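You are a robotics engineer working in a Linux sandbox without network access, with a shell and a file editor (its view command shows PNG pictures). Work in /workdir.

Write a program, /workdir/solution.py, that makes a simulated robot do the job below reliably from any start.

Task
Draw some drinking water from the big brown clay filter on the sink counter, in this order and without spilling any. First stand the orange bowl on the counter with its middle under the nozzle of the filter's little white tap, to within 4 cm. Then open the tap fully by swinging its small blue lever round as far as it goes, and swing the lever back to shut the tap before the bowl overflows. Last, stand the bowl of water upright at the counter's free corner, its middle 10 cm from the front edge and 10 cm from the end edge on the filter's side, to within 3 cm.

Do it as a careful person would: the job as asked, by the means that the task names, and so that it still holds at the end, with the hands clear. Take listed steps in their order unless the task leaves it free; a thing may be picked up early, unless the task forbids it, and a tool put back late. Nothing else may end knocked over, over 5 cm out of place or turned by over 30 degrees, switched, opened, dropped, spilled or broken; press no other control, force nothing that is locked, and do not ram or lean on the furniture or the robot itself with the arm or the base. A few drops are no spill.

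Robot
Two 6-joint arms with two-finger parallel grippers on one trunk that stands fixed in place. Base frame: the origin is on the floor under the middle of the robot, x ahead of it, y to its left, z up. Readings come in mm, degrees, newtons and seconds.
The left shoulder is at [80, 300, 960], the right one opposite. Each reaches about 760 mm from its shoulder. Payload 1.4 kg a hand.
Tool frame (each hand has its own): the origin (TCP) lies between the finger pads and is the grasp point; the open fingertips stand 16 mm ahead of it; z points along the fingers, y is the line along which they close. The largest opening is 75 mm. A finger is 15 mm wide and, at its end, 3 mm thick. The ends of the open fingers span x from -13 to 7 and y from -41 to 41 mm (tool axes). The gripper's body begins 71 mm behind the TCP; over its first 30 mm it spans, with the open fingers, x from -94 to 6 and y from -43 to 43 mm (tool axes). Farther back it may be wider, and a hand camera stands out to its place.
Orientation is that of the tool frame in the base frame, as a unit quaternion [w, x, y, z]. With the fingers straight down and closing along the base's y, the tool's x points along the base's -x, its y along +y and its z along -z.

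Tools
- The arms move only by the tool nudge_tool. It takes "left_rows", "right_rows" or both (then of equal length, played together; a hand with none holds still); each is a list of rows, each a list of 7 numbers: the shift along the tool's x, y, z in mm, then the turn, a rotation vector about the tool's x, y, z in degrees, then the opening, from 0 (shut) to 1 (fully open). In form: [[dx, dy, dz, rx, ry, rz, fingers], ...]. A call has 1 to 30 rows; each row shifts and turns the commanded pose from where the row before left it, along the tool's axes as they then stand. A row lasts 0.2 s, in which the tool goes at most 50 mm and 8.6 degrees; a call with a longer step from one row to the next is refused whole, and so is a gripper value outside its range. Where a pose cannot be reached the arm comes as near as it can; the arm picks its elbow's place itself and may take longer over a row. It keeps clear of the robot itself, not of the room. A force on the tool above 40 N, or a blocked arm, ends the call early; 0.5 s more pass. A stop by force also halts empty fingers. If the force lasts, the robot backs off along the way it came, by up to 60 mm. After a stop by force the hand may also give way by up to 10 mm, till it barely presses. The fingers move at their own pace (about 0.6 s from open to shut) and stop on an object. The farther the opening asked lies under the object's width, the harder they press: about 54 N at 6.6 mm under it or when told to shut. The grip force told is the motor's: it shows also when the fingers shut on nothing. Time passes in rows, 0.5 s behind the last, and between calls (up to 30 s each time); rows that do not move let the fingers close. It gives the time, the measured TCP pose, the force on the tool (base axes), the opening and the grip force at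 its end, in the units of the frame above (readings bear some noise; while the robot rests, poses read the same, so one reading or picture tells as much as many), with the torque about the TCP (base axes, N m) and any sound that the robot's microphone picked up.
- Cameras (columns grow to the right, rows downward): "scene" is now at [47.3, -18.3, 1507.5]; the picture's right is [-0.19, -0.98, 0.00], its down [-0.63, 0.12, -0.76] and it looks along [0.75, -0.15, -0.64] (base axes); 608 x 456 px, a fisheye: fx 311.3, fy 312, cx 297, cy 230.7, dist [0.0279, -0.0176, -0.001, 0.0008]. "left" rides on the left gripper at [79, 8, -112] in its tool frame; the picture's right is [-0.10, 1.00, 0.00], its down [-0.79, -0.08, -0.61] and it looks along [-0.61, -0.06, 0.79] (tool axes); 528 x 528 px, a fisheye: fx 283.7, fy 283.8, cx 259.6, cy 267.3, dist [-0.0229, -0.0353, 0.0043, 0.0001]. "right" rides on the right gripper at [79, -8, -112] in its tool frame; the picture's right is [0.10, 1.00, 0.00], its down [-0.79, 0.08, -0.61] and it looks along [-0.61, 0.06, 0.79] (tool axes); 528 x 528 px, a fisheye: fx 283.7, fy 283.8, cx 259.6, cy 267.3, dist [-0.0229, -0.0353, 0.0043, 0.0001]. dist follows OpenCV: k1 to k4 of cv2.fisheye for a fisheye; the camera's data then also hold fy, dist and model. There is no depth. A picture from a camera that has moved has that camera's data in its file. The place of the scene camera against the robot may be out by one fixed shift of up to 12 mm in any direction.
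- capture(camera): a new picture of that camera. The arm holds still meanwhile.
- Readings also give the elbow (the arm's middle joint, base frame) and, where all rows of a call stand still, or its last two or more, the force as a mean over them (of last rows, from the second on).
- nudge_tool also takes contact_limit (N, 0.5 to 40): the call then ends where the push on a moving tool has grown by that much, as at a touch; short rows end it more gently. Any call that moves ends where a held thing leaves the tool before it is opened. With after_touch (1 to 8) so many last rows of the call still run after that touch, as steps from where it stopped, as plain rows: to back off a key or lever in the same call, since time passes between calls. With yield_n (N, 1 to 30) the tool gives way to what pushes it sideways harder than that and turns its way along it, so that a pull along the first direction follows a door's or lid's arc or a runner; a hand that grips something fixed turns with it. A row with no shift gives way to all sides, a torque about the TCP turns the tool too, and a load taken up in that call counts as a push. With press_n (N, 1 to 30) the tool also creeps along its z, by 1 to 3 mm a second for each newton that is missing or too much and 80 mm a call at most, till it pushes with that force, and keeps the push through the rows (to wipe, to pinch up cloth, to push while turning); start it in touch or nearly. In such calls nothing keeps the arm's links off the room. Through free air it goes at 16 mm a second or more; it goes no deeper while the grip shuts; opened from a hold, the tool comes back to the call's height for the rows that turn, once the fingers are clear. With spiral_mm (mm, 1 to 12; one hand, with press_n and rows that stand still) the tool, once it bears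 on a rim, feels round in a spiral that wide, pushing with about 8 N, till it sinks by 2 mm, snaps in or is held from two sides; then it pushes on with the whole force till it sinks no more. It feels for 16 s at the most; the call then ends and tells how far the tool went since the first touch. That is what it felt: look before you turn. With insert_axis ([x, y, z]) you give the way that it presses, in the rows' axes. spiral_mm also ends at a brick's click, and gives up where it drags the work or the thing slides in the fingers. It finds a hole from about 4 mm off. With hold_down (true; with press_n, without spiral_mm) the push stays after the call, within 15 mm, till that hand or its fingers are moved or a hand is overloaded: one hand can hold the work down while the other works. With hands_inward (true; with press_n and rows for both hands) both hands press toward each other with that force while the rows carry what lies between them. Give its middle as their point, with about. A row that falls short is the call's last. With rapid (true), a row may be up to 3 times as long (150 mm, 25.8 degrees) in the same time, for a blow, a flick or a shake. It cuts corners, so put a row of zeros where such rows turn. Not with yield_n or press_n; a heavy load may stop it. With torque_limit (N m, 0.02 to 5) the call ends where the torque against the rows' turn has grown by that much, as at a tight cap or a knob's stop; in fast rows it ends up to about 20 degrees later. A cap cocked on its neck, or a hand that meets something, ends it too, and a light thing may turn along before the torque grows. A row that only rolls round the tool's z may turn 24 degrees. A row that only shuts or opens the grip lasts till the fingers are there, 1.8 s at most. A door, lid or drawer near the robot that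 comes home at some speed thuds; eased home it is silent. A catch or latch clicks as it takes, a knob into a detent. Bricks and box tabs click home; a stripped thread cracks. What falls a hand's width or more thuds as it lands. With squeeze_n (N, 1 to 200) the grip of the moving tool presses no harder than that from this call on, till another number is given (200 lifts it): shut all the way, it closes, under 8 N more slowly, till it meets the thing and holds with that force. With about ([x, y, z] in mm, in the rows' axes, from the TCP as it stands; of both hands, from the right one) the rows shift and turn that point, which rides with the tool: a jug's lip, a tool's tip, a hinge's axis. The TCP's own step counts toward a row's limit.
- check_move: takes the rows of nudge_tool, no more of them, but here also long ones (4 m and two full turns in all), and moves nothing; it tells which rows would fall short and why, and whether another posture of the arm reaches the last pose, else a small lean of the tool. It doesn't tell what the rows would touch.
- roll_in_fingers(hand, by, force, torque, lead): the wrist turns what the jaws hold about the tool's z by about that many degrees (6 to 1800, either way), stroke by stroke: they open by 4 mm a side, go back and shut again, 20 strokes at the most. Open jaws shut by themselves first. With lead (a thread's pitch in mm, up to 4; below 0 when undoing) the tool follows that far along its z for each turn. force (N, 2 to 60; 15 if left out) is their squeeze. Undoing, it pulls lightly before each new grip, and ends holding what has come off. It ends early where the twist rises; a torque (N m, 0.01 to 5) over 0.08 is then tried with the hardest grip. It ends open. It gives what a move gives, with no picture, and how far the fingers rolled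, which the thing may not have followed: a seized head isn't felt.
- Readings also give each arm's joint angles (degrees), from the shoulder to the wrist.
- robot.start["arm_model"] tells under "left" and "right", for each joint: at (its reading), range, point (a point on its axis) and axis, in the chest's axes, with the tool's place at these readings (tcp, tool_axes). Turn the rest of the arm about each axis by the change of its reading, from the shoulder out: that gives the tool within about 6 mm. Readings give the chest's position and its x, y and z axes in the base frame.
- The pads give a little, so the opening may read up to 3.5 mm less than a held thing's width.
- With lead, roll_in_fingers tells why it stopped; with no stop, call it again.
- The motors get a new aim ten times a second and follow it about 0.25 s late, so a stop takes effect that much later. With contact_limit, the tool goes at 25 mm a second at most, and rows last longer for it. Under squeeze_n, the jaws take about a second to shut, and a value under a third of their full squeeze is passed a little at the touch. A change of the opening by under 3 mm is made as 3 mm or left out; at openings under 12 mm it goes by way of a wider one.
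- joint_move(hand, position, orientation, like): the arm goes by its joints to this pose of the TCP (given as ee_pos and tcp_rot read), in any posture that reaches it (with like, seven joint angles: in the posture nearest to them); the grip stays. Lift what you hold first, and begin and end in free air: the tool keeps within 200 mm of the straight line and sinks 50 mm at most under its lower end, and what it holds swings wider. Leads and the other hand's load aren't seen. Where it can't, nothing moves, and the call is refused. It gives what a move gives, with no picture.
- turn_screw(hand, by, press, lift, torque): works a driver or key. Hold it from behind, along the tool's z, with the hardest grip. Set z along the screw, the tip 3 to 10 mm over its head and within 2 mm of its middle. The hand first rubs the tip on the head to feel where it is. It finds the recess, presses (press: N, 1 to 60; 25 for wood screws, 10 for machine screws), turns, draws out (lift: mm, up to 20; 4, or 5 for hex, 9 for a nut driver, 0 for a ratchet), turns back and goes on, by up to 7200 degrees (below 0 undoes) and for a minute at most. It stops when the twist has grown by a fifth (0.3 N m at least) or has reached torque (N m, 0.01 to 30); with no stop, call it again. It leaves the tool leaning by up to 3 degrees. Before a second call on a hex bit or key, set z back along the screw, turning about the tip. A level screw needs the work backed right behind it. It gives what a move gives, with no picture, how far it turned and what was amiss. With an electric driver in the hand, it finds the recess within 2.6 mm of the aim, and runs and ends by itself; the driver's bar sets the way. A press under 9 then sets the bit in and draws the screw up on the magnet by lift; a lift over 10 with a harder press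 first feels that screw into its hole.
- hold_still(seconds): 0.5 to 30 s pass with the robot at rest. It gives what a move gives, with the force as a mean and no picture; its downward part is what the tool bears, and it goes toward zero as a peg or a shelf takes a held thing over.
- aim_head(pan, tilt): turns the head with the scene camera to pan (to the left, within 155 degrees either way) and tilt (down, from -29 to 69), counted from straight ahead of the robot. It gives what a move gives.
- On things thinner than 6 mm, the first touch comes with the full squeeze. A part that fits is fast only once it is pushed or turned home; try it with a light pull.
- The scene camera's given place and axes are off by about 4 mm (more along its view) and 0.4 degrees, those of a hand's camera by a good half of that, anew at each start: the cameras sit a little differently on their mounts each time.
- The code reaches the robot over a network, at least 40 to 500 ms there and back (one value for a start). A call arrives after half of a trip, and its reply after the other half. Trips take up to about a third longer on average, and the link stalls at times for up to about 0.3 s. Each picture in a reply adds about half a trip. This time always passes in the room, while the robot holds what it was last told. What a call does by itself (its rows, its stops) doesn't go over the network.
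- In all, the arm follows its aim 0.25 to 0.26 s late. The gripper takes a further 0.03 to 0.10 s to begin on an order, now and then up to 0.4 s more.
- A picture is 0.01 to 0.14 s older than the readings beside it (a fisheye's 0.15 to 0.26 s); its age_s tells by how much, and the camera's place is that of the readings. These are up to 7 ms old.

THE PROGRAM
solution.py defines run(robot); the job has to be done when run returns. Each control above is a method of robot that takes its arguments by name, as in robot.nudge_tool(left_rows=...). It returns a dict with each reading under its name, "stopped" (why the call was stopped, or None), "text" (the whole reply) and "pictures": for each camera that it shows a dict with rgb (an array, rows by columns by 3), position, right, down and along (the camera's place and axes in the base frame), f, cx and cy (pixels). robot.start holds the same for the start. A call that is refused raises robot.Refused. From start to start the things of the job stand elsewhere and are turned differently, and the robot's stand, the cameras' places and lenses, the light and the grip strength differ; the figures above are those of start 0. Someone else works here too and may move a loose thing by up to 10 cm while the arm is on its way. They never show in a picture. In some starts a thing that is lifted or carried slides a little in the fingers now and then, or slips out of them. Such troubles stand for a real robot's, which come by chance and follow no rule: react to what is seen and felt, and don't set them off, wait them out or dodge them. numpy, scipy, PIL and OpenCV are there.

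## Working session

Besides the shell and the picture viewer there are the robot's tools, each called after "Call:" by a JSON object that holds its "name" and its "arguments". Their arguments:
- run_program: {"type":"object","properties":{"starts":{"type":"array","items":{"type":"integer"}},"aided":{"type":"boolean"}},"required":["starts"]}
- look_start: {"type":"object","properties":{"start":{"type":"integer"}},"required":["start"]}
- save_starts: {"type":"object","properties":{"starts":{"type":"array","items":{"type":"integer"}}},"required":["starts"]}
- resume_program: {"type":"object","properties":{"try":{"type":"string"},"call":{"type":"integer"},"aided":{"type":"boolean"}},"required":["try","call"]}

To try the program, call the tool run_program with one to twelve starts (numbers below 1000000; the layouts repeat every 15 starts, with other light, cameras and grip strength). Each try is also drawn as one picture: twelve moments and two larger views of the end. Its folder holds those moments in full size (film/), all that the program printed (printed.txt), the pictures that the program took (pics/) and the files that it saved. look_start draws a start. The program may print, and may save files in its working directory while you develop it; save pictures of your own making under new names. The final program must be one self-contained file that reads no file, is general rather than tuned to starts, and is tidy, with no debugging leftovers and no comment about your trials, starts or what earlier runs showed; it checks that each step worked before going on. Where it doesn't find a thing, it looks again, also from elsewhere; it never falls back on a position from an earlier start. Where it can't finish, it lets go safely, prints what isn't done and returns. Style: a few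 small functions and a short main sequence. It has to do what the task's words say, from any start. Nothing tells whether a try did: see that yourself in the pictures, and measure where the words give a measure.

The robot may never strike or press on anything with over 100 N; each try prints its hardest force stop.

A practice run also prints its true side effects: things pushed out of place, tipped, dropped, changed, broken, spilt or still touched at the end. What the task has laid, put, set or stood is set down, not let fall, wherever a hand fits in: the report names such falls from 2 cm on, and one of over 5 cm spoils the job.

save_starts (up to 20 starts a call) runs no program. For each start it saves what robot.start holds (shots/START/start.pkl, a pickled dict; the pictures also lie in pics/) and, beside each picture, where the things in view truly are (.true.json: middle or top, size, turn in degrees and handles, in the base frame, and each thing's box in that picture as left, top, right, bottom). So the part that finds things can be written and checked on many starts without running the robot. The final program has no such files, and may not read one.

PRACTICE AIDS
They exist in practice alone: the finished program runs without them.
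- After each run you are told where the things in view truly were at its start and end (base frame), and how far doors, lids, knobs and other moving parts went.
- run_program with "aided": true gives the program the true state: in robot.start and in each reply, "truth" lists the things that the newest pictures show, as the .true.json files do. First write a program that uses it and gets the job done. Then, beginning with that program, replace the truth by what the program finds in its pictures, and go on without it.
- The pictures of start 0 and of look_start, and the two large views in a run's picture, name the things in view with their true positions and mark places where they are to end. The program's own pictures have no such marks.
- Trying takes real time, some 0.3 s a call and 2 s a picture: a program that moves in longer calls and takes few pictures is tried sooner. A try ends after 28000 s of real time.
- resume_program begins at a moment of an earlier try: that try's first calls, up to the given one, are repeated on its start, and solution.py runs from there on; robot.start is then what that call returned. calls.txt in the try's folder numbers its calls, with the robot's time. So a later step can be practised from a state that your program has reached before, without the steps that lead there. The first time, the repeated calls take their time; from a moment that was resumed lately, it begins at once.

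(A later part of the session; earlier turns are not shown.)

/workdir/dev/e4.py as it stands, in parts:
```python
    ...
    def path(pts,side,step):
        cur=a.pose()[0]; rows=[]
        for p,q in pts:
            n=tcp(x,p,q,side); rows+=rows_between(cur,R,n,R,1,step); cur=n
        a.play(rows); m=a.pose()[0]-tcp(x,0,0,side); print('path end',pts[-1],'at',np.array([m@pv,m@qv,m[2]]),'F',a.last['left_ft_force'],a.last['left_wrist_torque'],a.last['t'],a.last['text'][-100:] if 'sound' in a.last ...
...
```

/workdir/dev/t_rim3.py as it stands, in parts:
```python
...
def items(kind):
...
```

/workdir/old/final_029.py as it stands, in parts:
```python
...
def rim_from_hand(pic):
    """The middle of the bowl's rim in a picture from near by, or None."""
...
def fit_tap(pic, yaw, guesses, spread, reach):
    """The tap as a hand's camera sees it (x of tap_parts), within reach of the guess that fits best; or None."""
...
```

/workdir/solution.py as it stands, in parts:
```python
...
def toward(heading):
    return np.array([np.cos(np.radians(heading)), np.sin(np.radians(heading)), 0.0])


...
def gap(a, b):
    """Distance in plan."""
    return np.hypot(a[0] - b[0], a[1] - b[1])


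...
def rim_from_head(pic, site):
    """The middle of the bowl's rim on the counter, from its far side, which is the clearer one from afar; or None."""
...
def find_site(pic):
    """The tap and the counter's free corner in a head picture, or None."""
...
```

Call:
{"name": "run_program", "arguments": {"starts": [120000,130006,140012,150003,160009,170015,180006,190012,210008,230004,240010,250016]}}

```text
start 120000: the program ran to its end; ended at 122 s after 78 calls; force stops 0; side effects: none; picture: runs/041_start120000/film.png
truly, at the start (base frame, mm): bowl middle [574.0, 25.0, 898.0], turned -68.0 degrees; sink counter near end top [573.0, 7.0, 870.0], turned -45.0 degrees; clay filter tap middle [615.0, -71.0, 1026.0], turned to 0.0 degrees (shut 0.0, open 80.0); clay water filter middle [732.0, -187.0, 995.0], turned -135.0 degrees
truly, at the end (base frame, mm): bowl middle [469.0, -32.0, 898.0], turned -69.0 degrees; sink counter near end top [573.0, 7.0, 870.0], turned -45.0 degrees; clay filter tap middle [615.0, -71.0, 1026.0], turned to -0.0 degrees (shut 0.0, open 80.0)
truly, parts that move: clay filter tap turns from 0 (shut) to 80 (open) degrees: 0 at the start, 0 to 80 on the way, -0 at the end; sink window lever turns from 0 (shut) to 60 (open) degrees: -0 at the start, -0 to -0 on the way, -0 at the end

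start 130006: the program ran to its end; ended at 93 s after 74 calls; force stops 0; side effects: none; picture: runs/041_start130006/film.png
truly, at the start (base frame, mm): bowl middle [504.0, 299.0, 898.0], turned -87.0 degrees; sink counter near end top [502.0, 219.0, 870.0], turned -45.0 degrees; clay filter tap middle [544.0, 141.0, 1026.0], turned to 0.0 degrees (shut 0.0, open 80.0); clay water filter middle [661.0, 25.0, 995.0], turned -135.0 degrees
truly, at the end (base frame, mm): bowl middle [410.0, 166.0, 898.0], turned -91.0 degrees; sink counter near end top [502.0, 219.0, 870.0], turned -45.0 degrees; clay filter tap middle [544.0, 141.0, 1026.0], turned to -0.0 degrees (shut 0.0, open 80.0)
truly, parts that move: clay filter tap turns from 0 (shut) to 80 (open) degrees: 0 at the start, 0 to 80 on the way, -0 at the end

start 140012: the program ran to its end; ended at 99 s after 71 calls; force stops 0; side effects: none; picture: runs/041_start140012/film.png
truly, at the start (base frame, mm): bowl middle [513.0, 159.0, 898.0], turned 173.0 degrees; sink counter near end top [502.0, 78.0, 870.0], turned -45.0 degrees; clay filter tap middle [544.0, 0.0, 1026.0], turned to 0.0 degrees (shut 0.0, open 80.0); clay water filter middle [661.0, -116.0, 995.0], turned -135.0 degrees; clay filter top chamber middle [679.0, -134.0, 1220.0], turned -135.0 degrees
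truly, at the end (base frame, mm): bowl middle [415.0, 31.0, 898.0], turned 171.0 degrees; sink counter near end top [502.0, 78.0, 870.0], turned -45.0 degrees; clay filter tap middle [544.0, 0.0, 1026.0], turned to -0.0 degrees (shut 0.0, open 80.0); clay water filter middle [661.0, -116.0, 995.0], turned -135.0 degrees; clay filter top chamber middle [679.0, -134.0, 1220.0], turned -135.0 degrees
truly, parts that move: clay filter tap turns from 0 (shut) to 80 (open) degrees: 0 at the start, 0 to 80 on the way, -0 at the end; sink window lever turns from 0 (shut) to 60 (open) degrees: -0 at the start, -0 to -0 on the way, -0 at the end

start 150003: the program ran to its end; ended at 98 s after 72 calls; force stops 0; side effects: none; picture: runs/041_start150003/film.png
truly, at the start (base frame, mm): bowl middle [571.0, 291.0, 898.0], turned 76.0 degrees; sink counter near end top [573.0, 219.0, 870.0], turned -45.0 degrees; clay filter tap middle [615.0, 141.0, 1026.0], turned to 0.0 degrees (shut 0.0, open 80.0)
truly, at the end (base frame, mm): bowl middle [478.0, 168.0, 898.0], turned 80.0 degrees; sink counter near end top [573.0, 219.0, 870.0], turned -45.0 degrees; clay filter tap middle [615.0, 141.0, 1026.0], turned to -0.0 degrees (shut 0.0, open 80.0)
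truly, parts that move: clay filter tap turns from 0 (shut) to 80 (open) degrees: 0 at the start, 0 to 80 on the way, -0 at the end

start 160009: the program ran to its end; ended at 105 s after 74 calls; force stops 0; side effects: none; picture: runs/041_start160009/film.png
truly, at the start (base frame, mm): bowl middle [603.0, 172.0, 898.0], turned 71.0 degrees; sink counter near end top [608.0, 113.0, 870.0], turned -45.0 degrees; clay filter tap middle [651.0, 35.0, 1026.0], turned to 0.0 degrees (shut 0.0, open 80.0); clay water filter middle [767.0, -81.0, 995.0], turned -135.0 degrees
truly, at the end (base frame, mm): bowl middle [515.0, 67.0, 898.0], turned 67.0 degrees; sink counter near end top [608.0, 113.0, 870.0], turned -45.0 degrees; clay filter tap middle [651.0, 35.0, 1026.0], turned to -0.0 degrees (shut 0.0, open 80.0)
truly, parts that move: clay filter tap turns from 0 (shut) to 80 (open) degrees: 0 at the start, 0 to 80 on the way, -0 at the end

start 170015: the program ran to its end; ended at 153 s after 102 calls; force stops 0; side effects: none; picture: runs/041_start170015/film.png
truly, at the start (base frame, mm): bowl middle [506.0, 168.0, 898.0], turned -129.0 degrees; sink counter near end top [502.0, 78.0, 870.0], turned -45.0 degrees; clay filter tap middle [544.0, 0.0, 1026.0], turned to 0.0 degrees (shut 0.0, open 80.0); clay water filter middle [661.0, -116.0, 995.0], turned -135.0 degrees; clay filter top chamber middle [679.0, -134.0, 1220.0], turned -135.0 degrees
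truly, at the end (base frame, mm): bowl middle [406.0, 27.0, 898.0], turned -131.0 degrees; sink counter near end top [502.0, 78.0, 870.0], turned -45.0 degrees; clay filter tap middle [544.0, 0.0, 1026.0], turned to -0.0 degrees (shut 0.0, open 80.0); clay water filter middle [661.0, -116.0, 995.0], turned -135.0 degrees; clay filter top chamber middle [679.0, -134.0, 1220.0], turned -135.0 degrees
truly, parts that move: clay filter tap turns from 0 (shut) to 80 (open) degrees: 0 at the start, 0 to 80 on the way, -0 at the end; sink window lever turns from 0 (shut) to 60 (open) degrees: -0 at the start, -0 to -0 on the way, -0 at the end

start 180006: the program ran to its end; ended at 111 s after 76 calls; force stops 0; side effects: none; picture: runs/041_start180006/film.png
truly, at the start (base frame, mm): bowl middle [624.0, 204.0, 898.0], turned 165.0 degrees; sink counter near end top [643.0, 148.0, 870.0], turned -45.0 degrees; clay filter tap middle [686.0, 71.0, 1026.0], turned to 0.0 degrees (shut 0.0, open 80.0)
truly, at the end (base frame, mm): bowl middle [541.0, 99.0, 898.0], turned 159.0 degrees; sink counter near end top [643.0, 148.0, 870.0], turned -45.0 degrees; clay filter tap middle [686.0, 71.0, 1026.0], turned to -0.0 degrees (shut 0.0, open 80.0)
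truly, parts that move: clay filter tap turns from 0 (shut) to 80 (open) degrees: 0 at the start, 0 to 79.7 on the way, -0 at the end

start 190012: the program ran to its end; ended at 92 s after 73 calls; force stops 0; side effects: none; picture: runs/041_start190012/film.png
truly, at the start (base frame, mm): bowl middle [567.0, 273.0, 898.0], turned -162.0 degrees; sink counter near end top [573.0, 219.0, 870.0], turned -45.0 degrees; clay filter tap middle [615.0, 141.0, 1026.0], turned to 0.0 degrees (shut 0.0, open 80.0)
truly, at the end (base frame, mm): bowl middle [481.0, 169.0, 898.0], turned -167.0 degrees; sink counter near end top [573.0, 219.0, 870.0], turned -45.0 degrees; clay filter tap middle [615.0, 141.0, 1026.0], turned to -0.0 degrees (shut 0.0, open 80.0)
truly, parts that move: clay filter tap turns from 0 (shut) to 80 (open) degrees: 0 at the start, 0 to 80 on the way, -0 at the end

start 210008: the program ran to its end; ended at 89 s after 71 calls; force stops 0; side effects: none; picture: runs/041_start210008/film.png
truly, at the start (base frame, mm): bowl middle [459.0, 192.0, 898.0], turned 3.0 degrees; sink counter near end top [502.0, 148.0, 870.0], turned -45.0 degrees; clay filter tap middle [544.0, 71.0, 1026.0], turned to 0.0 degrees (shut 0.0, open 80.0); clay water filter middle [661.0, -46.0, 995.0], turned -135.0 degrees
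truly, at the end (base frame, mm): bowl middle [416.0, 102.0, 898.0], turned -3.0 degrees; sink counter near end top [502.0, 148.0, 870.0], turned -45.0 degrees; clay filter tap middle [544.0, 71.0, 1026.0], turned to -0.0 degrees (shut 0.0, open 80.0)
truly, parts that move: clay filter tap turns from 0 (shut) to 80 (open) degrees: 0 at the start, 0 to 80 on the way, -0 at the end

start 230004: the program ran to its end; ended at 133 s after 81 calls; force stops 0; side effects: none; picture: runs/041_start230004/film.png
truly, at the start (base frame, mm): bowl middle [607.0, 52.0, 898.0], turned -162.0 degrees; sink counter near end top [573.0, -64.0, 870.0], turned -45.0 degrees; clay filter tap middle [615.0, -141.0, 1026.0], turned to 0.0 degrees (shut 0.0, open 80.0); clay water filter middle [732.0, -258.0, 995.0], turned -135.0 degrees
truly, at the end (base frame, mm): bowl middle [489.0, -108.0, 898.0], turned -159.0 degrees; sink counter near end top [573.0, -64.0, 870.0], turned -45.0 degrees; clay filter tap middle [615.0, -141.0, 1026.0], turned to -0.0 degrees (shut 0.0, open 80.0); clay water filter middle [732.0, -258.0, 995.0], turned -135.0 degrees; clay filter top chamber middle [750.0, -276.0, 1220.0], turned -135.0 degrees
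truly, parts that move: clay filter tap turns from 0 (shut) to 80 (open) degrees: 0 at the start, 0 to 80 on the way, -0 at the end; sink window lever turns from 0 (shut) to 60 (open) degrees: -0 at the start, -0 to -0 on the way, -0 at the end

start 240010: the program ran to its end; ended at 95 s after 68 calls; force stops 0; side effects: none; picture: runs/041_start240010/film.png
truly, at the start (base frame, mm): bowl middle [466.0, 186.0, 898.0], turned 118.0 degrees; sink counter near end top [502.0, 148.0, 870.0], turned -45.0 degrees; clay filter tap middle [544.0, 71.0, 1026.0], turned to 0.0 degrees (shut 0.0, open 80.0); clay water filter middle [661.0, -46.0, 995.0], turned -135.0 degrees
truly, at the end (base frame, mm): bowl middle [405.0, 101.0, 898.0], turned 108.0 degrees; sink counter near end top [502.0, 148.0, 870.0], turned -45.0 degrees; clay filter tap middle [544.0, 71.0, 1026.0], turned to -0.0 degrees (shut 0.0, open 80.0)
truly, parts that move: clay filter tap turns from 0 (shut) to 80 (open) degrees: 0 at the start, 0 to 80 on the way, -0 at the end

start 250016: the program ran to its end; ended at 124 s after 76 calls; force stops 0; side effects: none; picture: runs/041_start250016/film.png
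truly, at the start (base frame, mm): bowl middle [564.0, 171.0, 898.0], turned 14.0 degrees; sink counter near end top [600.0, 110.0, 870.0], turned 0.0 degrees; clay filter tap middle [685.0, 85.0, 1026.0], turned to 0.0 degrees (shut 0.0, open 80.0); used coffee cup middle [752.0, 388.0, 760.0], turned 70.0 degrees
truly, at the end (base frame, mm): bowl middle [565.0, 5.0, 898.0], turned 3.0 degrees; sink counter near end top [600.0, 110.0, 870.0], turned 0.0 degrees; clay filter tap middle [685.0, 85.0, 1026.0], turned to -0.0 degrees (shut 0.0, open 80.0)
truly, parts that move: clay filter tap turns from 0 (shut) to 80 (open) degrees: 0 at the start, 0 to 80 on the way, -0 at the end; sink window lever turns from 0 (shut) to 60 (open) degrees: -0 at the start, -0 to -0 on the way, -0 at the end
```

```bash
cd /workdir && cat > dev/measure.py <<'E'
import glob,sys,json,os
import numpy as np
from PIL import Image
sys.path.insert(0,'/workdir')
import solution as S
def load(f):
    p=json.load(open(f[:-4]+'.json')); p={k:(np.array(v) if isinstance(v,list) else v) for k,v in p.items()}
    p['rgb']=np.array(Image.open(f).convert('RGB')); return p
for pat in sys.argv[1:]:
  for d in sorted(glob.glob(pat)):
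    fs=[f for f in sorted(glob.glob(d+'/pics/*.png')) if not os.path.basename(f).startswith('000')]
    site=None; out=[]
    for f in fs:
        n=os.path.basename(f)[:-4]
        if 'scene' in n:
            p=load(f)
            if site is None: site=S.find_site(p); continue
            r=S.rim_from_head(p,site)
            goal=site.corner+100*(S.toward(site.yaw)+S.toward(site.yaw+90))
            out.append('-' if r is None else 'T%.0f'%S.gap(r,site.tap) if S.gap(r,site.tap)<45 else 'G%.0f'%S.gap(r,goal) if S.gap(r,goal)<45 else '(%.0f,%.0f)'%tuple(r[:2]))
        else: out.append(n.split('_')[1][0])
    print(d[5:],' '.join(out),'|',open(d+'/printed.txt').read().strip())
E
python3 dev/measure.py 'runs/041*'; for s in 170015 180006; do awk '{printf "%s:%s:%s  ", $1,$2,substr($4,1,3)}' runs/041_start$s/calls.txt; echo; ls runs/041_start$s/pics | grep png | tr '\n' ' '; echo; done
```

```text
041_start120000 (600,30) r r (603,32) - T21 r r r r r - T21 r r - G11 | 
041_start130006 (516,307) l l (515,314) T25 l l l l l T25 l l T27 G4 | 
041_start140012 (520,164) l l (520,165) T23 l l l l l T24 l l T24 G1 | 
041_start150003 (585,295) l l (587,298) T22 l l l l l T21 l l T22 G5 | 
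041_start160009 (606,172) l l (606,172) T21 l l l l l T20 l l T21 G2 | 
041_start170015 (524,164) l l (525,167) T16 l l l l l T16 l l T16 (473,7) l l (473,10) G26 l l G25 G2 | 
041_start180006 (637,206) l l (638,208) T21 l l l l l - T21 l l T19 G10 | 
041_start190012 (579,277) l l (580,281) T21 l l l l l T20 l l T23 G3 | 
041_start210008 (465,197) l l (464,192) T27 l l l l l T27 l l T24 G3 | 
041_start230004 (614,49) r r - - T23 r r r r r - T23 r r - - G5 | 
041_start240010 (474,197) l l (472,199) T20 l l l l l T20 l l T21 G3 | 
041_start250016 (568,183) l l - - T22 r r r r r T23 l l - - G7 | 
1:1.5:nud  2:4.8:nud  3:6.7:nud  4:10.0:nud  5:11.7:aim  6:12.1:cap  7:12.8:cap  8:15.6:nud  9:15.9:cap  10:17.7:nud  11:18.1:cap  12:19.9:nud  13:21.6:nud  14:22.9:nud  15:23.2:cap  16:24.8:nud  17:25.9:nud  18:27.8:nud  19:29.6:nud  20:31.5:nud  21:33.4:nud  22:34.4:nud  23:35.7:nud  24:37.0:nud  25:38.4:nud  26:39.6:nud  27:41.0:nud  28:42.2:nud  29:44.1:nud  30:45.8:nud  31:46.2:cap  32:49.1:nud  33:49.5:cap  34:51.5:nud  35:51.8:cap  36:53.8:nud  37:54.8:nud  38:55.2:cap  39:56.8:nud  40:62.3:nud  41:62.6:cap  42:68.5:hol  43:70.2:nud  44:76.0:nud  45:76.4:cap  46:78.4:nud  47:78.8:cap  48:81.7:nud  49:82.0:cap  50:83.8:nud  51:84.2:cap  52:86.0:nud  53:87.7:nud  54:89.2:nud  55:89.6:cap  56:91.2:nud  57:92.5:nud  58:93.5:nud  59:95.6:nud  60:98.2:nud  61:99.5:nud  62:101.3:nud  63:103.0:nud  64:103.4:cap  65:104.9:nud  66:105.3:cap  67:107.1:nud  68:107.5:cap  69:109.3:nud  70:110.9:nud  71:112.2:nud  72:112.6:cap  73:114.1:nud  74:115.3:nud  75:116.8:nud  76:118.3:nud  77:120.2:nud  78:121.9:nud  79:122.3:cap  80:123.8:nud  81:124.1:cap  82:125.9:nud  83:126.3:cap  84:128.1:nud  85:129.8:nud  86:131.1:nud  87:131.5:cap  88:133.0:nud  89:134.3:nud  90:135.8:nud  91:136.8:nud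  92:138.1:nud  93:139.4:nud  94:140.7:nud  95:142.0:nud  96:143.2:nud  97:144.5:nud  98:146.4:nud  99:147.7:nud  100:149.4:nud  101:149.7:cap  102:153.1:nud  
000_left.png 000_right.png 000_scene.png 008_scene.png 009_scene.png 011_left.png 013_left.png 018_scene.png 037_scene.png 039_left.png 042_left.png 045_left.png 050_left.png 056_left.png 058_scene.png 060_left.png 063_left.png 068_scene.png 079_scene.png 081_left.png 083_left.png 088_scene.png 096_scene.png 098_left.png 100_left.png 105_scene.png 121_scene.png 
1:1.6:nud  2:4.7:nud  3:6.4:nud  4:9.5:nud  5:11.1:aim  6:11.3:cap  7:11.8:cap  8:15.1:nud  9:15.3:cap  10:16.8:nud  11:17.0:cap  12:18.6:nud  13:20.1:nud  14:20.9:nud  15:22.0:nud  16:22.2:cap  17:23.5:nud  18:24.4:nud  19:25.3:nud  20:27.2:nud  21:29.1:nud  22:31.0:nud  23:31.9:nud  24:33.0:nud  25:34.1:nud  26:35.2:nud  27:36.3:nud  28:37.4:nud  29:38.5:nud  30:40.2:nud  31:41.7:nud  32:41.9:cap  33:44.5:nud  34:44.7:cap  35:46.4:nud  36:46.6:cap  37:48.2:nud  38:49.1:nud  39:49.3:cap  40:50.6:nud  41:55.9:nud  42:56.1:cap  43:62.4:hol  44:63.9:nud  45:69.6:nud  46:69.8:cap  47:71.6:nud  48:71.8:cap  49:75.8:nud  50:76.0:cap  51:80.2:nud  52:80.3:cap  53:81.9:nud  54:82.1:cap  55:83.6:nud  56:85.1:nud  57:86.4:nud  58:86.6:cap  59:87.9:nud  60:89.0:nud  61:89.9:nud  62:91.8:nud  63:93.7:nud  64:95.6:nud  65:96.5:nud  66:97.6:nud  67:98.7:nud  68:99.8:nud  69:100.9:nud  70:102.0:nud  71:103.1:nud  72:104.8:nud  73:105.7:nud  74:107.2:nud  75:107.4:cap  76:110.5:nud  
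000_left.png 000_right.png 000_scene.png 007_scene.png 008_scene.png 010_left.png 013_left.png 019_scene.png 038_scene.png 040_left.png 042_left.png 046_left.png 050_left.png 056_left.png 058_scene.png 060_scene.png 062_left.png 065_left.png 069_scene.png 089_scene.png 
```

```bash
cd /workdir && cat > dev/levers.py <<'E'
import glob,sys,json,os
import numpy as np
from PIL import Image
sys.path.insert(0,'/workdir/old')
import final_029 as S
def load(f):
    p=json.load(open(f[:-4]+'.json')); p={k:(np.array(v) if isinstance(v,list) else v) for k,v in p.items()}
    p['rgb']=np.array(Image.open(f).convert('RGB')); return p
for pat in sys.argv[1:]:
  for d in sorted(glob.glob(pat)):
    fs=[f for f in sorted(glob.glob(d+'/pics/*.png')) if not os.path.basename(f).startswith('000')]
    site=S.find_site(load(fs[0]))
    runs=[[]]
    for f in fs:
        if 'scene' in f: runs.append([])
        else: runs[-1].append(f)
    seq=max(runs,key=len); tap=np.r_[site.tap,0,0,0]; out=[]
    for f,reach in zip(seq[:3],(80,35,20)):
        p=load(f); tap=S.fit_tap(p,site.yaw,[np.r_[tap,0]],[2,2,2,.1],reach)[:6]
    rim=S.rim_from_hand(p)
    under=None if rim is None else round(S.gap(rim,tap))
    for f in seq[3:]:
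        x=S.fit_tap(load(f),site.yaw,[np.r_[tap,a] for a in (0,40,80)],[.2,.2,.2,30],15)
        out.append(None if x is None else round(float(x[6]),1)); tap=tap if x is None else x[:6]
    print(d[5:],'under(hand)',under,out)
E
python3 dev/levers.py 'runs/041*' 'runs/030*' 'runs/029*'; cp solution.py old/final_041.py; cat > solution.py <<'E'
def run(robot):
    print({k: robot.start[k] for k in ("t", "left_ee_pos", "left_opening", "left_finger_force", "stopped")})
E
```

```text
041_start120000 under(hand) 30 [83.2, 0.5]
041_start130006 under(hand) 24 [80.3, 1.2]
041_start140012 under(hand) 27 [85.1, -0.4]
041_start150003 under(hand) 25 [84.4, -0.2]
041_start160009 under(hand) 26 [83.9, -0.6]
041_start170015 under(hand) 26 [83.7, 0.2]
041_start180006 under(hand) 25 [82.9, 1.0]
041_start190012 under(hand) 30 [83.2, 1.2]
041_start210008 under(hand) 35 [83.0, 0.2]
041_start230004 under(hand) 22 [83.2, 0.4]
041_start240010 under(hand) 28 [83.8, 1.0]
041_start250016 under(hand) 24 [83.5, 0.5]
030_start560013 under(hand) 30 [83.0, -0.4]
030_start570004 under(hand) 25 [82.8, 0.9]
030_start580011 under(hand) 26 [82.6, 0.1]
030_start590002 under(hand) 27 [84.4, 0.2]
030_start600009 under(hand) 28 [83.7, 0.4]
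030_start620015 under(hand) 31 [82.7, -0.6]
030_start630003 under(hand) 28 [77.6, 87.0, -0.4]
030_start640009 under(hand) 25 [82.7, 0.8]
030_start650001 under(hand) 21 [84.2, 1.4]
030_start660007 under(hand) 31 [83.1, 0.3]
030_start670014 under(hand) 21 [82.8, 0.3]
030_start680006 under(hand) 22 [83.8, 0.7]
029_start420012 under(hand) 28 [83.4, 0.2]
029_start430018 under(hand) 20 [84.3, 0.3]
029_start440024 under(hand) 24 [83.3, 0.4]
029_start460005 under(hand) 35 [83.0, 0.8]
029_start470011 under(hand) 26 [84.4, 0.6]
029_start480002 under(hand) 21 [83.4, 0.2]
029_start490013 under(hand) 29 [81.9, -0.6]
029_start500009 under(hand) 22 [83.5, 0.5]
029_start510005 under(hand) 30 [83.5, 0.0]
029_start520016 under(hand) 24 [83.4, 0.3]
029_start530012 under(hand) 24 [83.9, -0.2]
029_start540008 under(hand) 30 [83.0, 0.4]
```

Call:
{"name": "resume_program", "arguments": {"try": "runs/041_start170015", "call": 60}}

```text
start 170015: the program ran to its end; ended at 98 s after 0 calls; force stops 0; side effects: none; picture: runs/042_start170015/film.png
truly, at the start (base frame, mm): bowl middle [506.0, 168.0, 898.0], turned -129.0 degrees; sink counter near end top [502.0, 78.0, 870.0], turned -45.0 degrees; clay filter tap middle [544.0, 0.0, 1026.0], turned to 0.0 degrees (shut 0.0, open 80.0); clay water filter middle [661.0, -116.0, 995.0], turned -135.0 degrees; clay filter top chamber middle [679.0, -134.0, 1220.0], turned -135.0 degrees
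truly, at the end (base frame, mm): bowl middle [457.0, 15.0, 898.0], turned -128.0 degrees; sink counter near end top [502.0, 78.0, 870.0], turned -45.0 degrees; clay filter tap middle [544.0, 0.0, 1026.0], turned to -0.0 degrees (shut 0.0, open 80.0); clay water filter middle [661.0, -116.0, 995.0], turned -135.0 degrees; clay filter top chamber middle [679.0, -134.0, 1220.0], turned -135.0 degrees
truly, parts that move: clay filter tap turns from 0 (shut) to 80 (open) degrees: 0 at the start, 0 to 80 on the way, -0 at the end; sink window lever turns from 0 (shut) to 60 (open) degrees: -0 at the start, -0 to -0 on the way, -0 at the end
{'t': 98.2, 'left_ee_pos': [476.1, 75.0, 932.3], 'left_opening': 0.0, 'left_finger_force': 35.2, 'stopped': 'stopped in row 6 (left hand): the held thing left the tool; the commanded pose is now the measured one'}
```

Call:
{"name": "resume_program", "arguments": {"try": "runs/041_start170015", "call": 75}}

```text
start 170015: the program ran to its end; ended at 117 s after 0 calls; force stops 0; side effects: bowl is still touched; picture: runs/043_start170015/film.png
truly, at the start (base frame, mm): bowl middle [506.0, 168.0, 898.0], turned -129.0 degrees; sink counter near end top [502.0, 78.0, 870.0], turned -45.0 degrees; clay filter tap middle [544.0, 0.0, 1026.0], turned to 0.0 degrees (shut 0.0, open 80.0); clay water filter middle [661.0, -116.0, 995.0], turned -135.0 degrees; clay filter top chamber middle [679.0, -134.0, 1220.0], turned -135.0 degrees
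truly, at the end (base frame, mm): bowl middle [430.0, 27.0, 915.0], turned -132.0 degrees; sink counter near end top [502.0, 78.0, 870.0], turned -45.0 degrees; clay filter tap middle [544.0, 0.0, 1026.0], turned to -0.0 degrees (shut 0.0, open 80.0); clay water filter middle [661.0, -116.0, 995.0], turned -135.0 degrees; clay filter top chamber middle [679.0, -134.0, 1220.0], turned -135.0 degrees
truly, parts that move: clay filter tap turns from 0 (shut) to 80 (open) degrees: 0 at the start, 0 to 0 on the way, -0 at the end
{'t': 116.8, 'left_ee_pos': [452.2, 84.6, 915.0], 'left_opening': 7.3, 'left_finger_force': 59.8, 'stopped': None}
```

```bash
cd /workdir && cp old/final_041.py solution.py && md5sum solution.py
```

```text
78dee33d603151a476bf60d96b9bf30e  solution.py
```

Call:
{"name": "run_program", "arguments": {"starts": [260007,270013,280004,290010,710011,720002,730013,740004,750005,760011,780007,790006]}}

```text
start 260007: the program ran to its end; ended at 106 s after 74 calls; force stops 0; side effects: none; picture: runs/044_start260007/film.png
truly, at the start (base frame, mm): bowl middle [614.0, -2.0, 898.0], turned 125.0 degrees; sink counter near end top [573.0, -64.0, 870.0], turned -45.0 degrees; clay filter tap middle [615.0, -141.0, 1026.0], turned to 0.0 degrees (shut 0.0, open 80.0); clay water filter middle [732.0, -258.0, 995.0], turned -135.0 degrees
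truly, at the end (base frame, mm): bowl middle [473.0, -105.0, 898.0], turned 118.0 degrees; sink counter near end top [573.0, -64.0, 870.0], turned -45.0 degrees; clay filter tap middle [615.0, -141.0, 1026.0], turned to -0.0 degrees (shut 0.0, open 80.0); clay filter top chamber middle [750.0, -276.0, 1220.0], turned -135.0 degrees
truly, parts that move: clay filter tap turns from 0 (shut) to 80 (open) degrees: 0 at the start, 0 to 80 on the way, -0 at the end; sink window lever turns from 0 (shut) to 60 (open) degrees: -0 at the start, -0 to -0 on the way, -0 at the end

start 270013: the program ran to its end; ended at 114 s after 70 calls; force stops 0; side effects: none; picture: runs/044_start270013/film.png
truly, at the start (base frame, mm): bowl middle [475.0, 117.0, 898.0], turned 57.0 degrees; sink counter near end top [502.0, 78.0, 870.0], turned -45.0 degrees; clay filter tap middle [544.0, 0.0, 1026.0], turned to 0.0 degrees (shut 0.0, open 80.0); clay water filter middle [661.0, -116.0, 995.0], turned -135.0 degrees; used coffee cup middle [824.0, 236.0, 760.0], turned 25.0 degrees
truly, at the end (base frame, mm): bowl middle [408.0, 31.0, 898.0], turned 62.0 degrees; sink counter near end top [502.0, 78.0, 870.0], turned -45.0 degrees; clay filter tap middle [544.0, 0.0, 1026.0], turned to -0.0 degrees (shut 0.0, open 80.0); clay water filter middle [661.0, -116.0, 995.0], turned -135.0 degrees; clay filter top chamber middle [679.0, -134.0, 1220.0], turned -135.0 degrees
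truly, parts that move: clay filter tap turns from 0 (shut) to 80 (open) degrees: 0 at the start, 0 to 80 on the way, -0 at the end; sink window lever turns from 0 (shut) to 60 (open) degrees: -0 at the start, -0 to -0 on the way, -0 at the end

start 280004: the program ran to its end; ended at 111 s after 75 calls; force stops 0; side effects: none; picture: runs/044_start280004/film.png
truly, at the start (base frame, mm): bowl middle [646.0, 267.0, 898.0], turned -78.0 degrees; sink counter near end top [608.0, 184.0, 870.0], turned -45.0 degrees; clay filter tap middle [651.0, 106.0, 1026.0], turned to 0.0 degrees (shut 0.0, open 80.0)
truly, at the end (base frame, mm): bowl middle [513.0, 136.0, 898.0], turned -73.0 degrees; sink counter near end top [608.0, 184.0, 870.0], turned -45.0 degrees; clay filter tap middle [651.0, 106.0, 1026.0], turned to -0.0 degrees (shut 0.0, open 80.0)
truly, parts that move: clay filter tap turns from 0 (shut) to 80 (open) degrees: 0 at the start, 0 to 80 on the way, -0 at the end

start 290010: the program ran to its end; ended at 104 s after 73 calls; force stops 0; side effects: none; picture: runs/044_start290010/film.png
truly, at the start (base frame, mm): bowl middle [574.0, 25.0, 898.0], turned -68.0 degrees; sink counter near end top [573.0, 7.0, 870.0], turned -45.0 degrees; clay filter tap middle [615.0, -71.0, 1026.0], turned to 0.0 degrees (shut 0.0, open 80.0); clay water filter middle [732.0, -187.0, 995.0], turned -135.0 degrees
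truly, at the end (base frame, mm): bowl middle [474.0, -43.0, 898.0], turned -71.0 degrees; sink counter near end top [573.0, 7.0, 870.0], turned -45.0 degrees; clay filter tap middle [615.0, -71.0, 1026.0], turned to -0.0 degrees (shut 0.0, open 80.0)
truly, parts that move: clay filter tap turns from 0 (shut) to 80 (open) degrees: 0 at the start, 0 to 80 on the way, -0 at the end; sink window lever turns from 0 (shut) to 60 (open) degrees: -0 at the start, -0 to -0 on the way, -0 at the end

start 710011: the program ran to its end; ended at 94 s after 74 calls; force stops 0; side effects: none; picture: runs/044_start710011/film.png
truly, at the start (base frame, mm): bowl middle [504.0, 299.0, 898.0], turned -87.0 degrees; sink counter near end top [502.0, 219.0, 870.0], turned -45.0 degrees; clay filter tap middle [544.0, 141.0, 1026.0], turned to 0.0 degrees (shut 0.0, open 80.0); clay water filter middle [661.0, 25.0, 995.0], turned -135.0 degrees
truly, at the end (base frame, mm): bowl middle [412.0, 166.0, 898.0], turned -87.0 degrees; sink counter near end top [502.0, 219.0, 870.0], turned -45.0 degrees; clay filter tap middle [544.0, 141.0, 1026.0], turned to -0.0 degrees (shut 0.0, open 80.0)
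truly, parts that move: clay filter tap turns from 0 (shut) to 80 (open) degrees: 0 at the start, 0 to 80 on the way, -0 at the end

start 720002: the program ran to its end; ended at 92 s after 71 calls; force stops 0; side effects: none; picture: runs/044_start720002/film.png
truly, at the start (base frame, mm): bowl middle [513.0, 159.0, 898.0], turned 173.0 degrees; sink counter near end top [502.0, 78.0, 870.0], turned -45.0 degrees; clay filter tap middle [544.0, 0.0, 1026.0], turned to 0.0 degrees (shut 0.0, open 80.0); clay water filter middle [661.0, -116.0, 995.0], turned -135.0 degrees; clay filter top chamber middle [679.0, -134.0, 1220.0], turned -135.0 degrees
truly, at the end (base frame, mm): bowl middle [415.0, 28.0, 898.0], turned 180.0 degrees; sink counter near end top [502.0, 78.0, 870.0], turned -45.0 degrees; clay filter tap middle [544.0, 0.0, 1026.0], turned to -0.0 degrees (shut 0.0, open 80.0); clay water filter middle [661.0, -116.0, 995.0], turned -135.0 degrees; clay filter top chamber middle [679.0, -134.0, 1220.0], turned -135.0 degrees
truly, parts that move: clay filter tap turns from 0 (shut) to 80 (open) degrees: 0 at the start, 0 to 80 on the way, -0 at the end; sink window lever turns from 0 (shut) to 60 (open) degrees: -0 at the start, -0 to -0 on the way, -0 at the end

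start 730013: the program ran to its end; ended at 90 s after 72 calls; force stops 0; side effects: none; picture: runs/044_start730013/film.png
truly, at the start (base frame, mm): bowl middle [459.0, 192.0, 898.0], turned 3.0 degrees; sink counter near end top [502.0, 148.0, 870.0], turned -45.0 degrees; clay filter tap middle [544.0, 71.0, 1026.0], turned to 0.0 degrees (shut 0.0, open 80.0); clay water filter middle [661.0, -46.0, 995.0], turned -135.0 degrees
truly, at the end (base frame, mm): bowl middle [410.0, 101.0, 898.0], turned -11.0 degrees; sink counter near end top [502.0, 148.0, 870.0], turned -45.0 degrees; clay filter tap middle [544.0, 71.0, 1026.0], turned to -0.0 degrees (shut 0.0, open 80.0)
truly, parts that move: clay filter tap turns from 0 (shut) to 80 (open) degrees: 0 at the start, 0 to 80 on the way, -0 at the end

start 740004: the program ran to its end; ended at 121 s after 79 calls; force stops 0; side effects: none; picture: runs/044_start740004/film.png
truly, at the start (base frame, mm): bowl middle [607.0, 52.0, 898.0], turned -162.0 degrees; sink counter near end top [573.0, -64.0, 870.0], turned -45.0 degrees; clay filter tap middle [615.0, -141.0, 1026.0], turned to 0.0 degrees (shut 0.0, open 80.0); clay water filter middle [732.0, -258.0, 995.0], turned -135.0 degrees
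truly, at the end (base frame, mm): bowl middle [477.0, -109.0, 898.0], turned -167.0 degrees; sink counter near end top [573.0, -64.0, 870.0], turned -45.0 degrees; clay filter tap middle [615.0, -141.0, 1026.0], turned to -0.0 degrees (shut 0.0, open 80.0); clay water filter middle [732.0, -258.0, 995.0], turned -135.0 degrees; clay filter top chamber middle [750.0, -276.0, 1220.0], turned -135.0 degrees
truly, parts that move: clay filter tap turns from 0 (shut) to 80 (open) degrees: 0 at the start, 0 to 80 on the way, -0 at the end; sink window lever turns from 0 (shut) to 60 (open) degrees: -0 at the start, -0 to -0 on the way, -0 at the end

start 750005: the program ran to its end; ended at 114 s after 71 calls; force stops 0; side effects: none; picture: runs/044_start750005/film.png
truly, at the start (base frame, mm): bowl middle [506.0, 168.0, 898.0], turned -129.0 degrees; sink counter near end top [502.0, 78.0, 870.0], turned -45.0 degrees; clay filter tap middle [544.0, 0.0, 1026.0], turned to 0.0 degrees (shut 0.0, open 80.0); clay water filter middle [661.0, -116.0, 995.0], turned -135.0 degrees; clay filter top chamber middle [679.0, -134.0, 1220.0], turned -135.0 degrees
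truly, at the end (base frame, mm): bowl middle [409.0, 27.0, 898.0], turned -143.0 degrees; sink counter near end top [502.0, 78.0, 870.0], turned -45.0 degrees; clay filter tap middle [544.0, 0.0, 1026.0], turned to -0.0 degrees (shut 0.0, open 80.0); clay water filter middle [661.0, -116.0, 995.0], turned -135.0 degrees; clay filter top chamber middle [679.0, -134.0, 1220.0], turned -135.0 degrees
truly, parts that move: clay filter tap turns from 0 (shut) to 80 (open) degrees: 0 at the start, 0 to 80 on the way, -0 at the end; sink window lever turns from 0 (shut) to 60 (open) degrees: -0 at the start, -0 to -0 on the way, -0 at the end

start 760011: the program ran to its end; ended at 104 s after 75 calls; force stops 0; side effects: none; picture: runs/044_start760011/film.png
truly, at the start (base frame, mm): bowl middle [624.0, 204.0, 898.0], turned 165.0 degrees; sink counter near end top [643.0, 148.0, 870.0], turned -45.0 degrees; clay filter tap middle [686.0, 71.0, 1026.0], turned to 0.0 degrees (shut 0.0, open 80.0)
truly, at the end (base frame, mm): bowl middle [554.0, 102.0, 898.0], turned 166.0 degrees; sink counter near end top [643.0, 148.0, 870.0], turned -45.0 degrees; clay filter tap middle [686.0, 71.0, 1026.0], turned to -0.0 degrees (shut 0.0, open 80.0)
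truly, parts that move: clay filter tap turns from 0 (shut) to 80 (open) degrees: 0 at the start, 0 to 80 on the way, -0 at the end

start 780007: the program ran to its end; ended at 102 s after 74 calls; force stops 0; side effects: none; picture: runs/044_start780007/film.png
truly, at the start (base frame, mm): bowl middle [567.0, 273.0, 898.0], turned -162.0 degrees; sink counter near end top [573.0, 219.0, 870.0], turned -45.0 degrees; clay filter tap middle [615.0, 141.0, 1026.0], turned to 0.0 degrees (shut 0.0, open 80.0)
truly, at the end (base frame, mm): bowl middle [478.0, 170.0, 898.0], turned -166.0 degrees; sink counter near end top [573.0, 219.0, 870.0], turned -45.0 degrees; clay filter tap middle [615.0, 141.0, 1026.0], turned to -0.0 degrees (shut 0.0, open 80.0)
truly, parts that move: clay filter tap turns from 0 (shut) to 80 (open) degrees: 0 at the start, 0 to 80 on the way, -0 at the end

start 790006: the program ran to its end; ended at 106 s after 71 calls; force stops 0; side effects: none; picture: runs/044_start790006/film.png
truly, at the start (base frame, mm): bowl middle [504.0, 299.0, 898.0], turned -87.0 degrees; sink counter near end top [502.0, 219.0, 870.0], turned -45.0 degrees; clay filter tap middle [544.0, 141.0, 1026.0], turned to 0.0 degrees (shut 0.0, open 80.0); clay water filter middle [661.0, 25.0, 995.0], turned -135.0 degrees
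truly, at the end (base frame, mm): bowl middle [407.0, 169.0, 898.0], turned -88.0 degrees; sink counter near end top [502.0, 219.0, 870.0], turned -45.0 degrees; clay filter tap middle [544.0, 141.0, 1026.0], turned to -0.0 degrees (shut 0.0, open 80.0)
truly, parts that move: clay filter tap turns from 0 (shut) to 80 (open) degrees: 0 at the start, 0 to 80 on the way, -0 at the end
```

```bash
cd /workdir && md5sum solution.py runs/044_start790006/solution.py runs/041_start120000/solution.py && python3 dev/measure.py 'runs/044*' && grep -n -i -E 'truth|pickle|hook|fault|open\(' solution.py; python3 - <<'E'
import numpy as np
from PIL import Image
import glob
R=[((469,-32),(615,-71)),((410,166),(544,141)),((415,31),(544,0)),((478,168),(615,141)),((515,67),(651,35)),((406,27),(544,0)),((541,99),(686,71)),((481,169),(615,141)),((416,102),(544,71)),((489,-108),(615,-141)),((405,101),(544,71)),((565,5),(704,-18)),
((473,-105),(615,-141)),((408,31),(544,0)),((513,136),(651,106)),((474,-43),(615,-71)),((412,166),(544,141)),((415,28),(544,0)),((410,101),(544,71)),((477,-109),(615,-141)),((409,27),(544,0)),((554,102),(686,71)),((478,170),(615,141)),((407,169),(544,141))]
print([round(float(np.hypot(b[0]-t[0]+134,b[1]-t[1]-28))) for b,t in R])
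ds=sorted(glob.glob('runs/044*'))
W=Image.new('RGB',(4*400,3*300))
for i,d in enumerate(ds):
    W.paste(Image.open(d+'/film.png').crop((170,680,530,950)).resize((400,300),Image.LANCZOS),(400*(i%4),300*(i//4)))
W.save('/tmp/ends.png')
E
rm -rf __pycache__
```

```text
78dee33d603151a476bf60d96b9bf30e  solution.py
78dee33d603151a476bf60d96b9bf30e  runs/044_start790006/solution.py
78dee33d603151a476bf60d96b9bf30e  runs/041_start120000/solution.py
044_start260007 (621,1) r r - - T23 r r r r r T23 r r - G9 | 
044_start270013 (474,128) l l (475,127) T17 l l l l l T17 l l T16 G1 | 
044_start280004 (665,277) l l (669,280) T28 l l l l l - T28 l l T22 G4 | 
044_start290010 (572,17) r r (576,17) - T27 r r r r r T28 r r - G4 | 
044_start710011 (510,306) l l (512,312) T22 l l l l l T22 l l T23 G4 | 
044_start720002 (517,163) l l (519,162) T24 l l l l l T24 l l T18 G3 | 
044_start730013 (466,200) l l (464,196) T23 l l l l l l T23 l l T22 G2 | 
044_start740004 (619,58) r r - - T21 r r r r r - T21 r r - - G3 | 
044_start750005 (494,178) l l (491,182) T20 l l l l l T20 l l T24 G3 | 
044_start760011 (627,198) l l (628,203) T17 l l l l l - T17 l l T17 G2 | 
044_start780007 (578,288) l l (578,291) T18 l l l l l l T18 l l T21 G3 | 
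044_start790006 (509,315) l l (510,319) T22 l l l l l T21 l l T21 G3 | 
[16, 3, 6, 3, 4, 4, 11, 0, 7, 9, 5, 7, 11, 4, 4, 7, 4, 5, 2, 6, 1, 4, 3, 3]
```

View /tmp/ends.png

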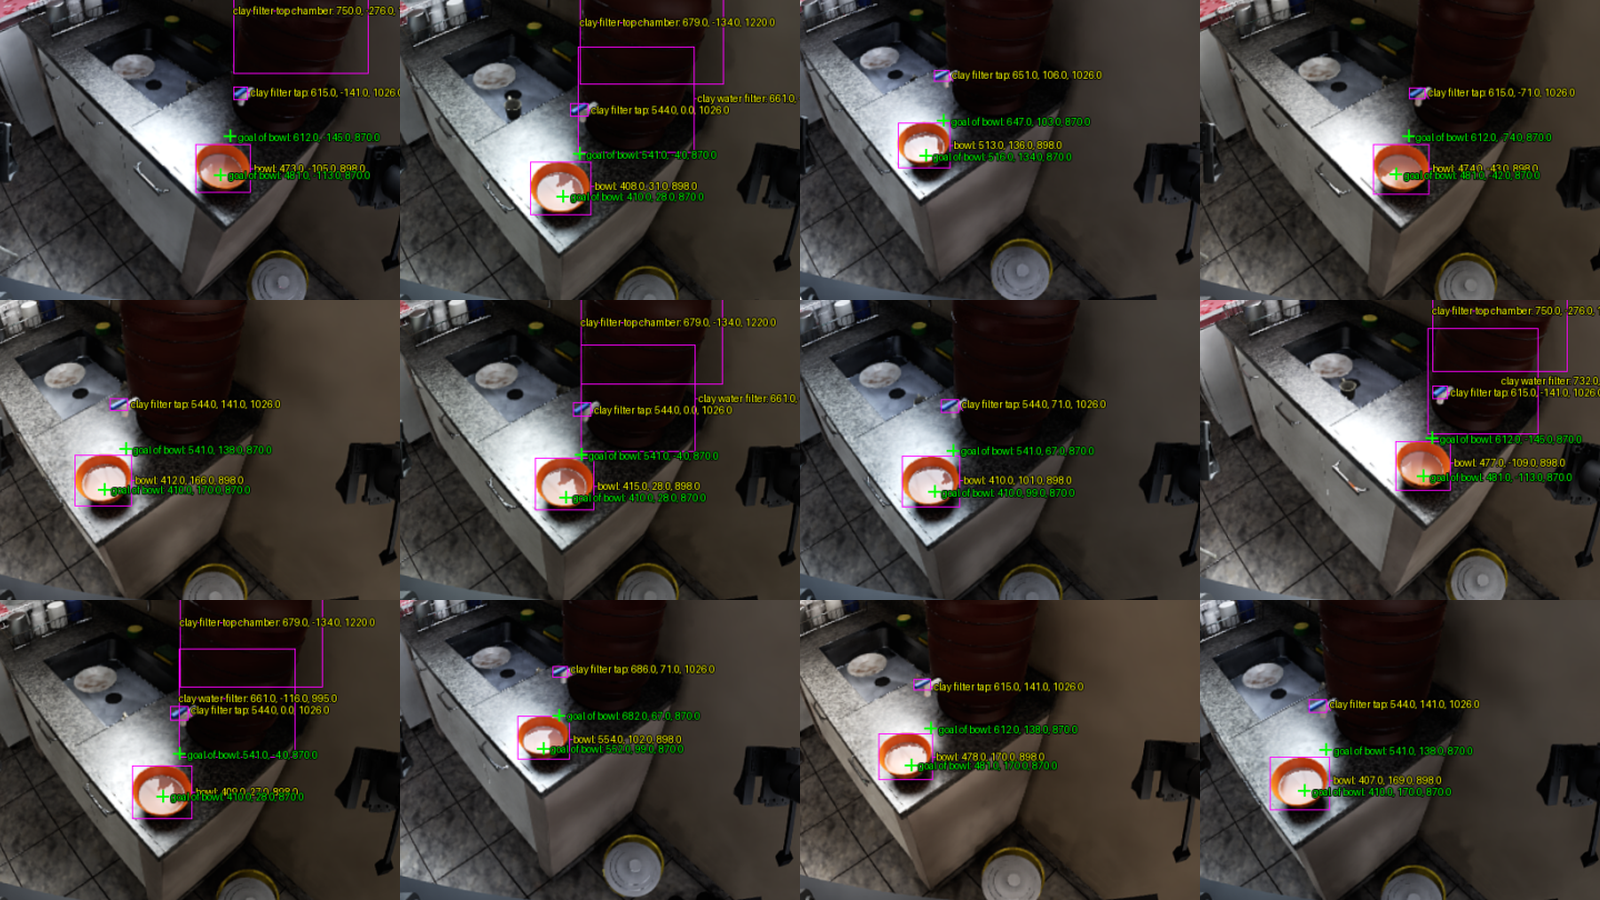

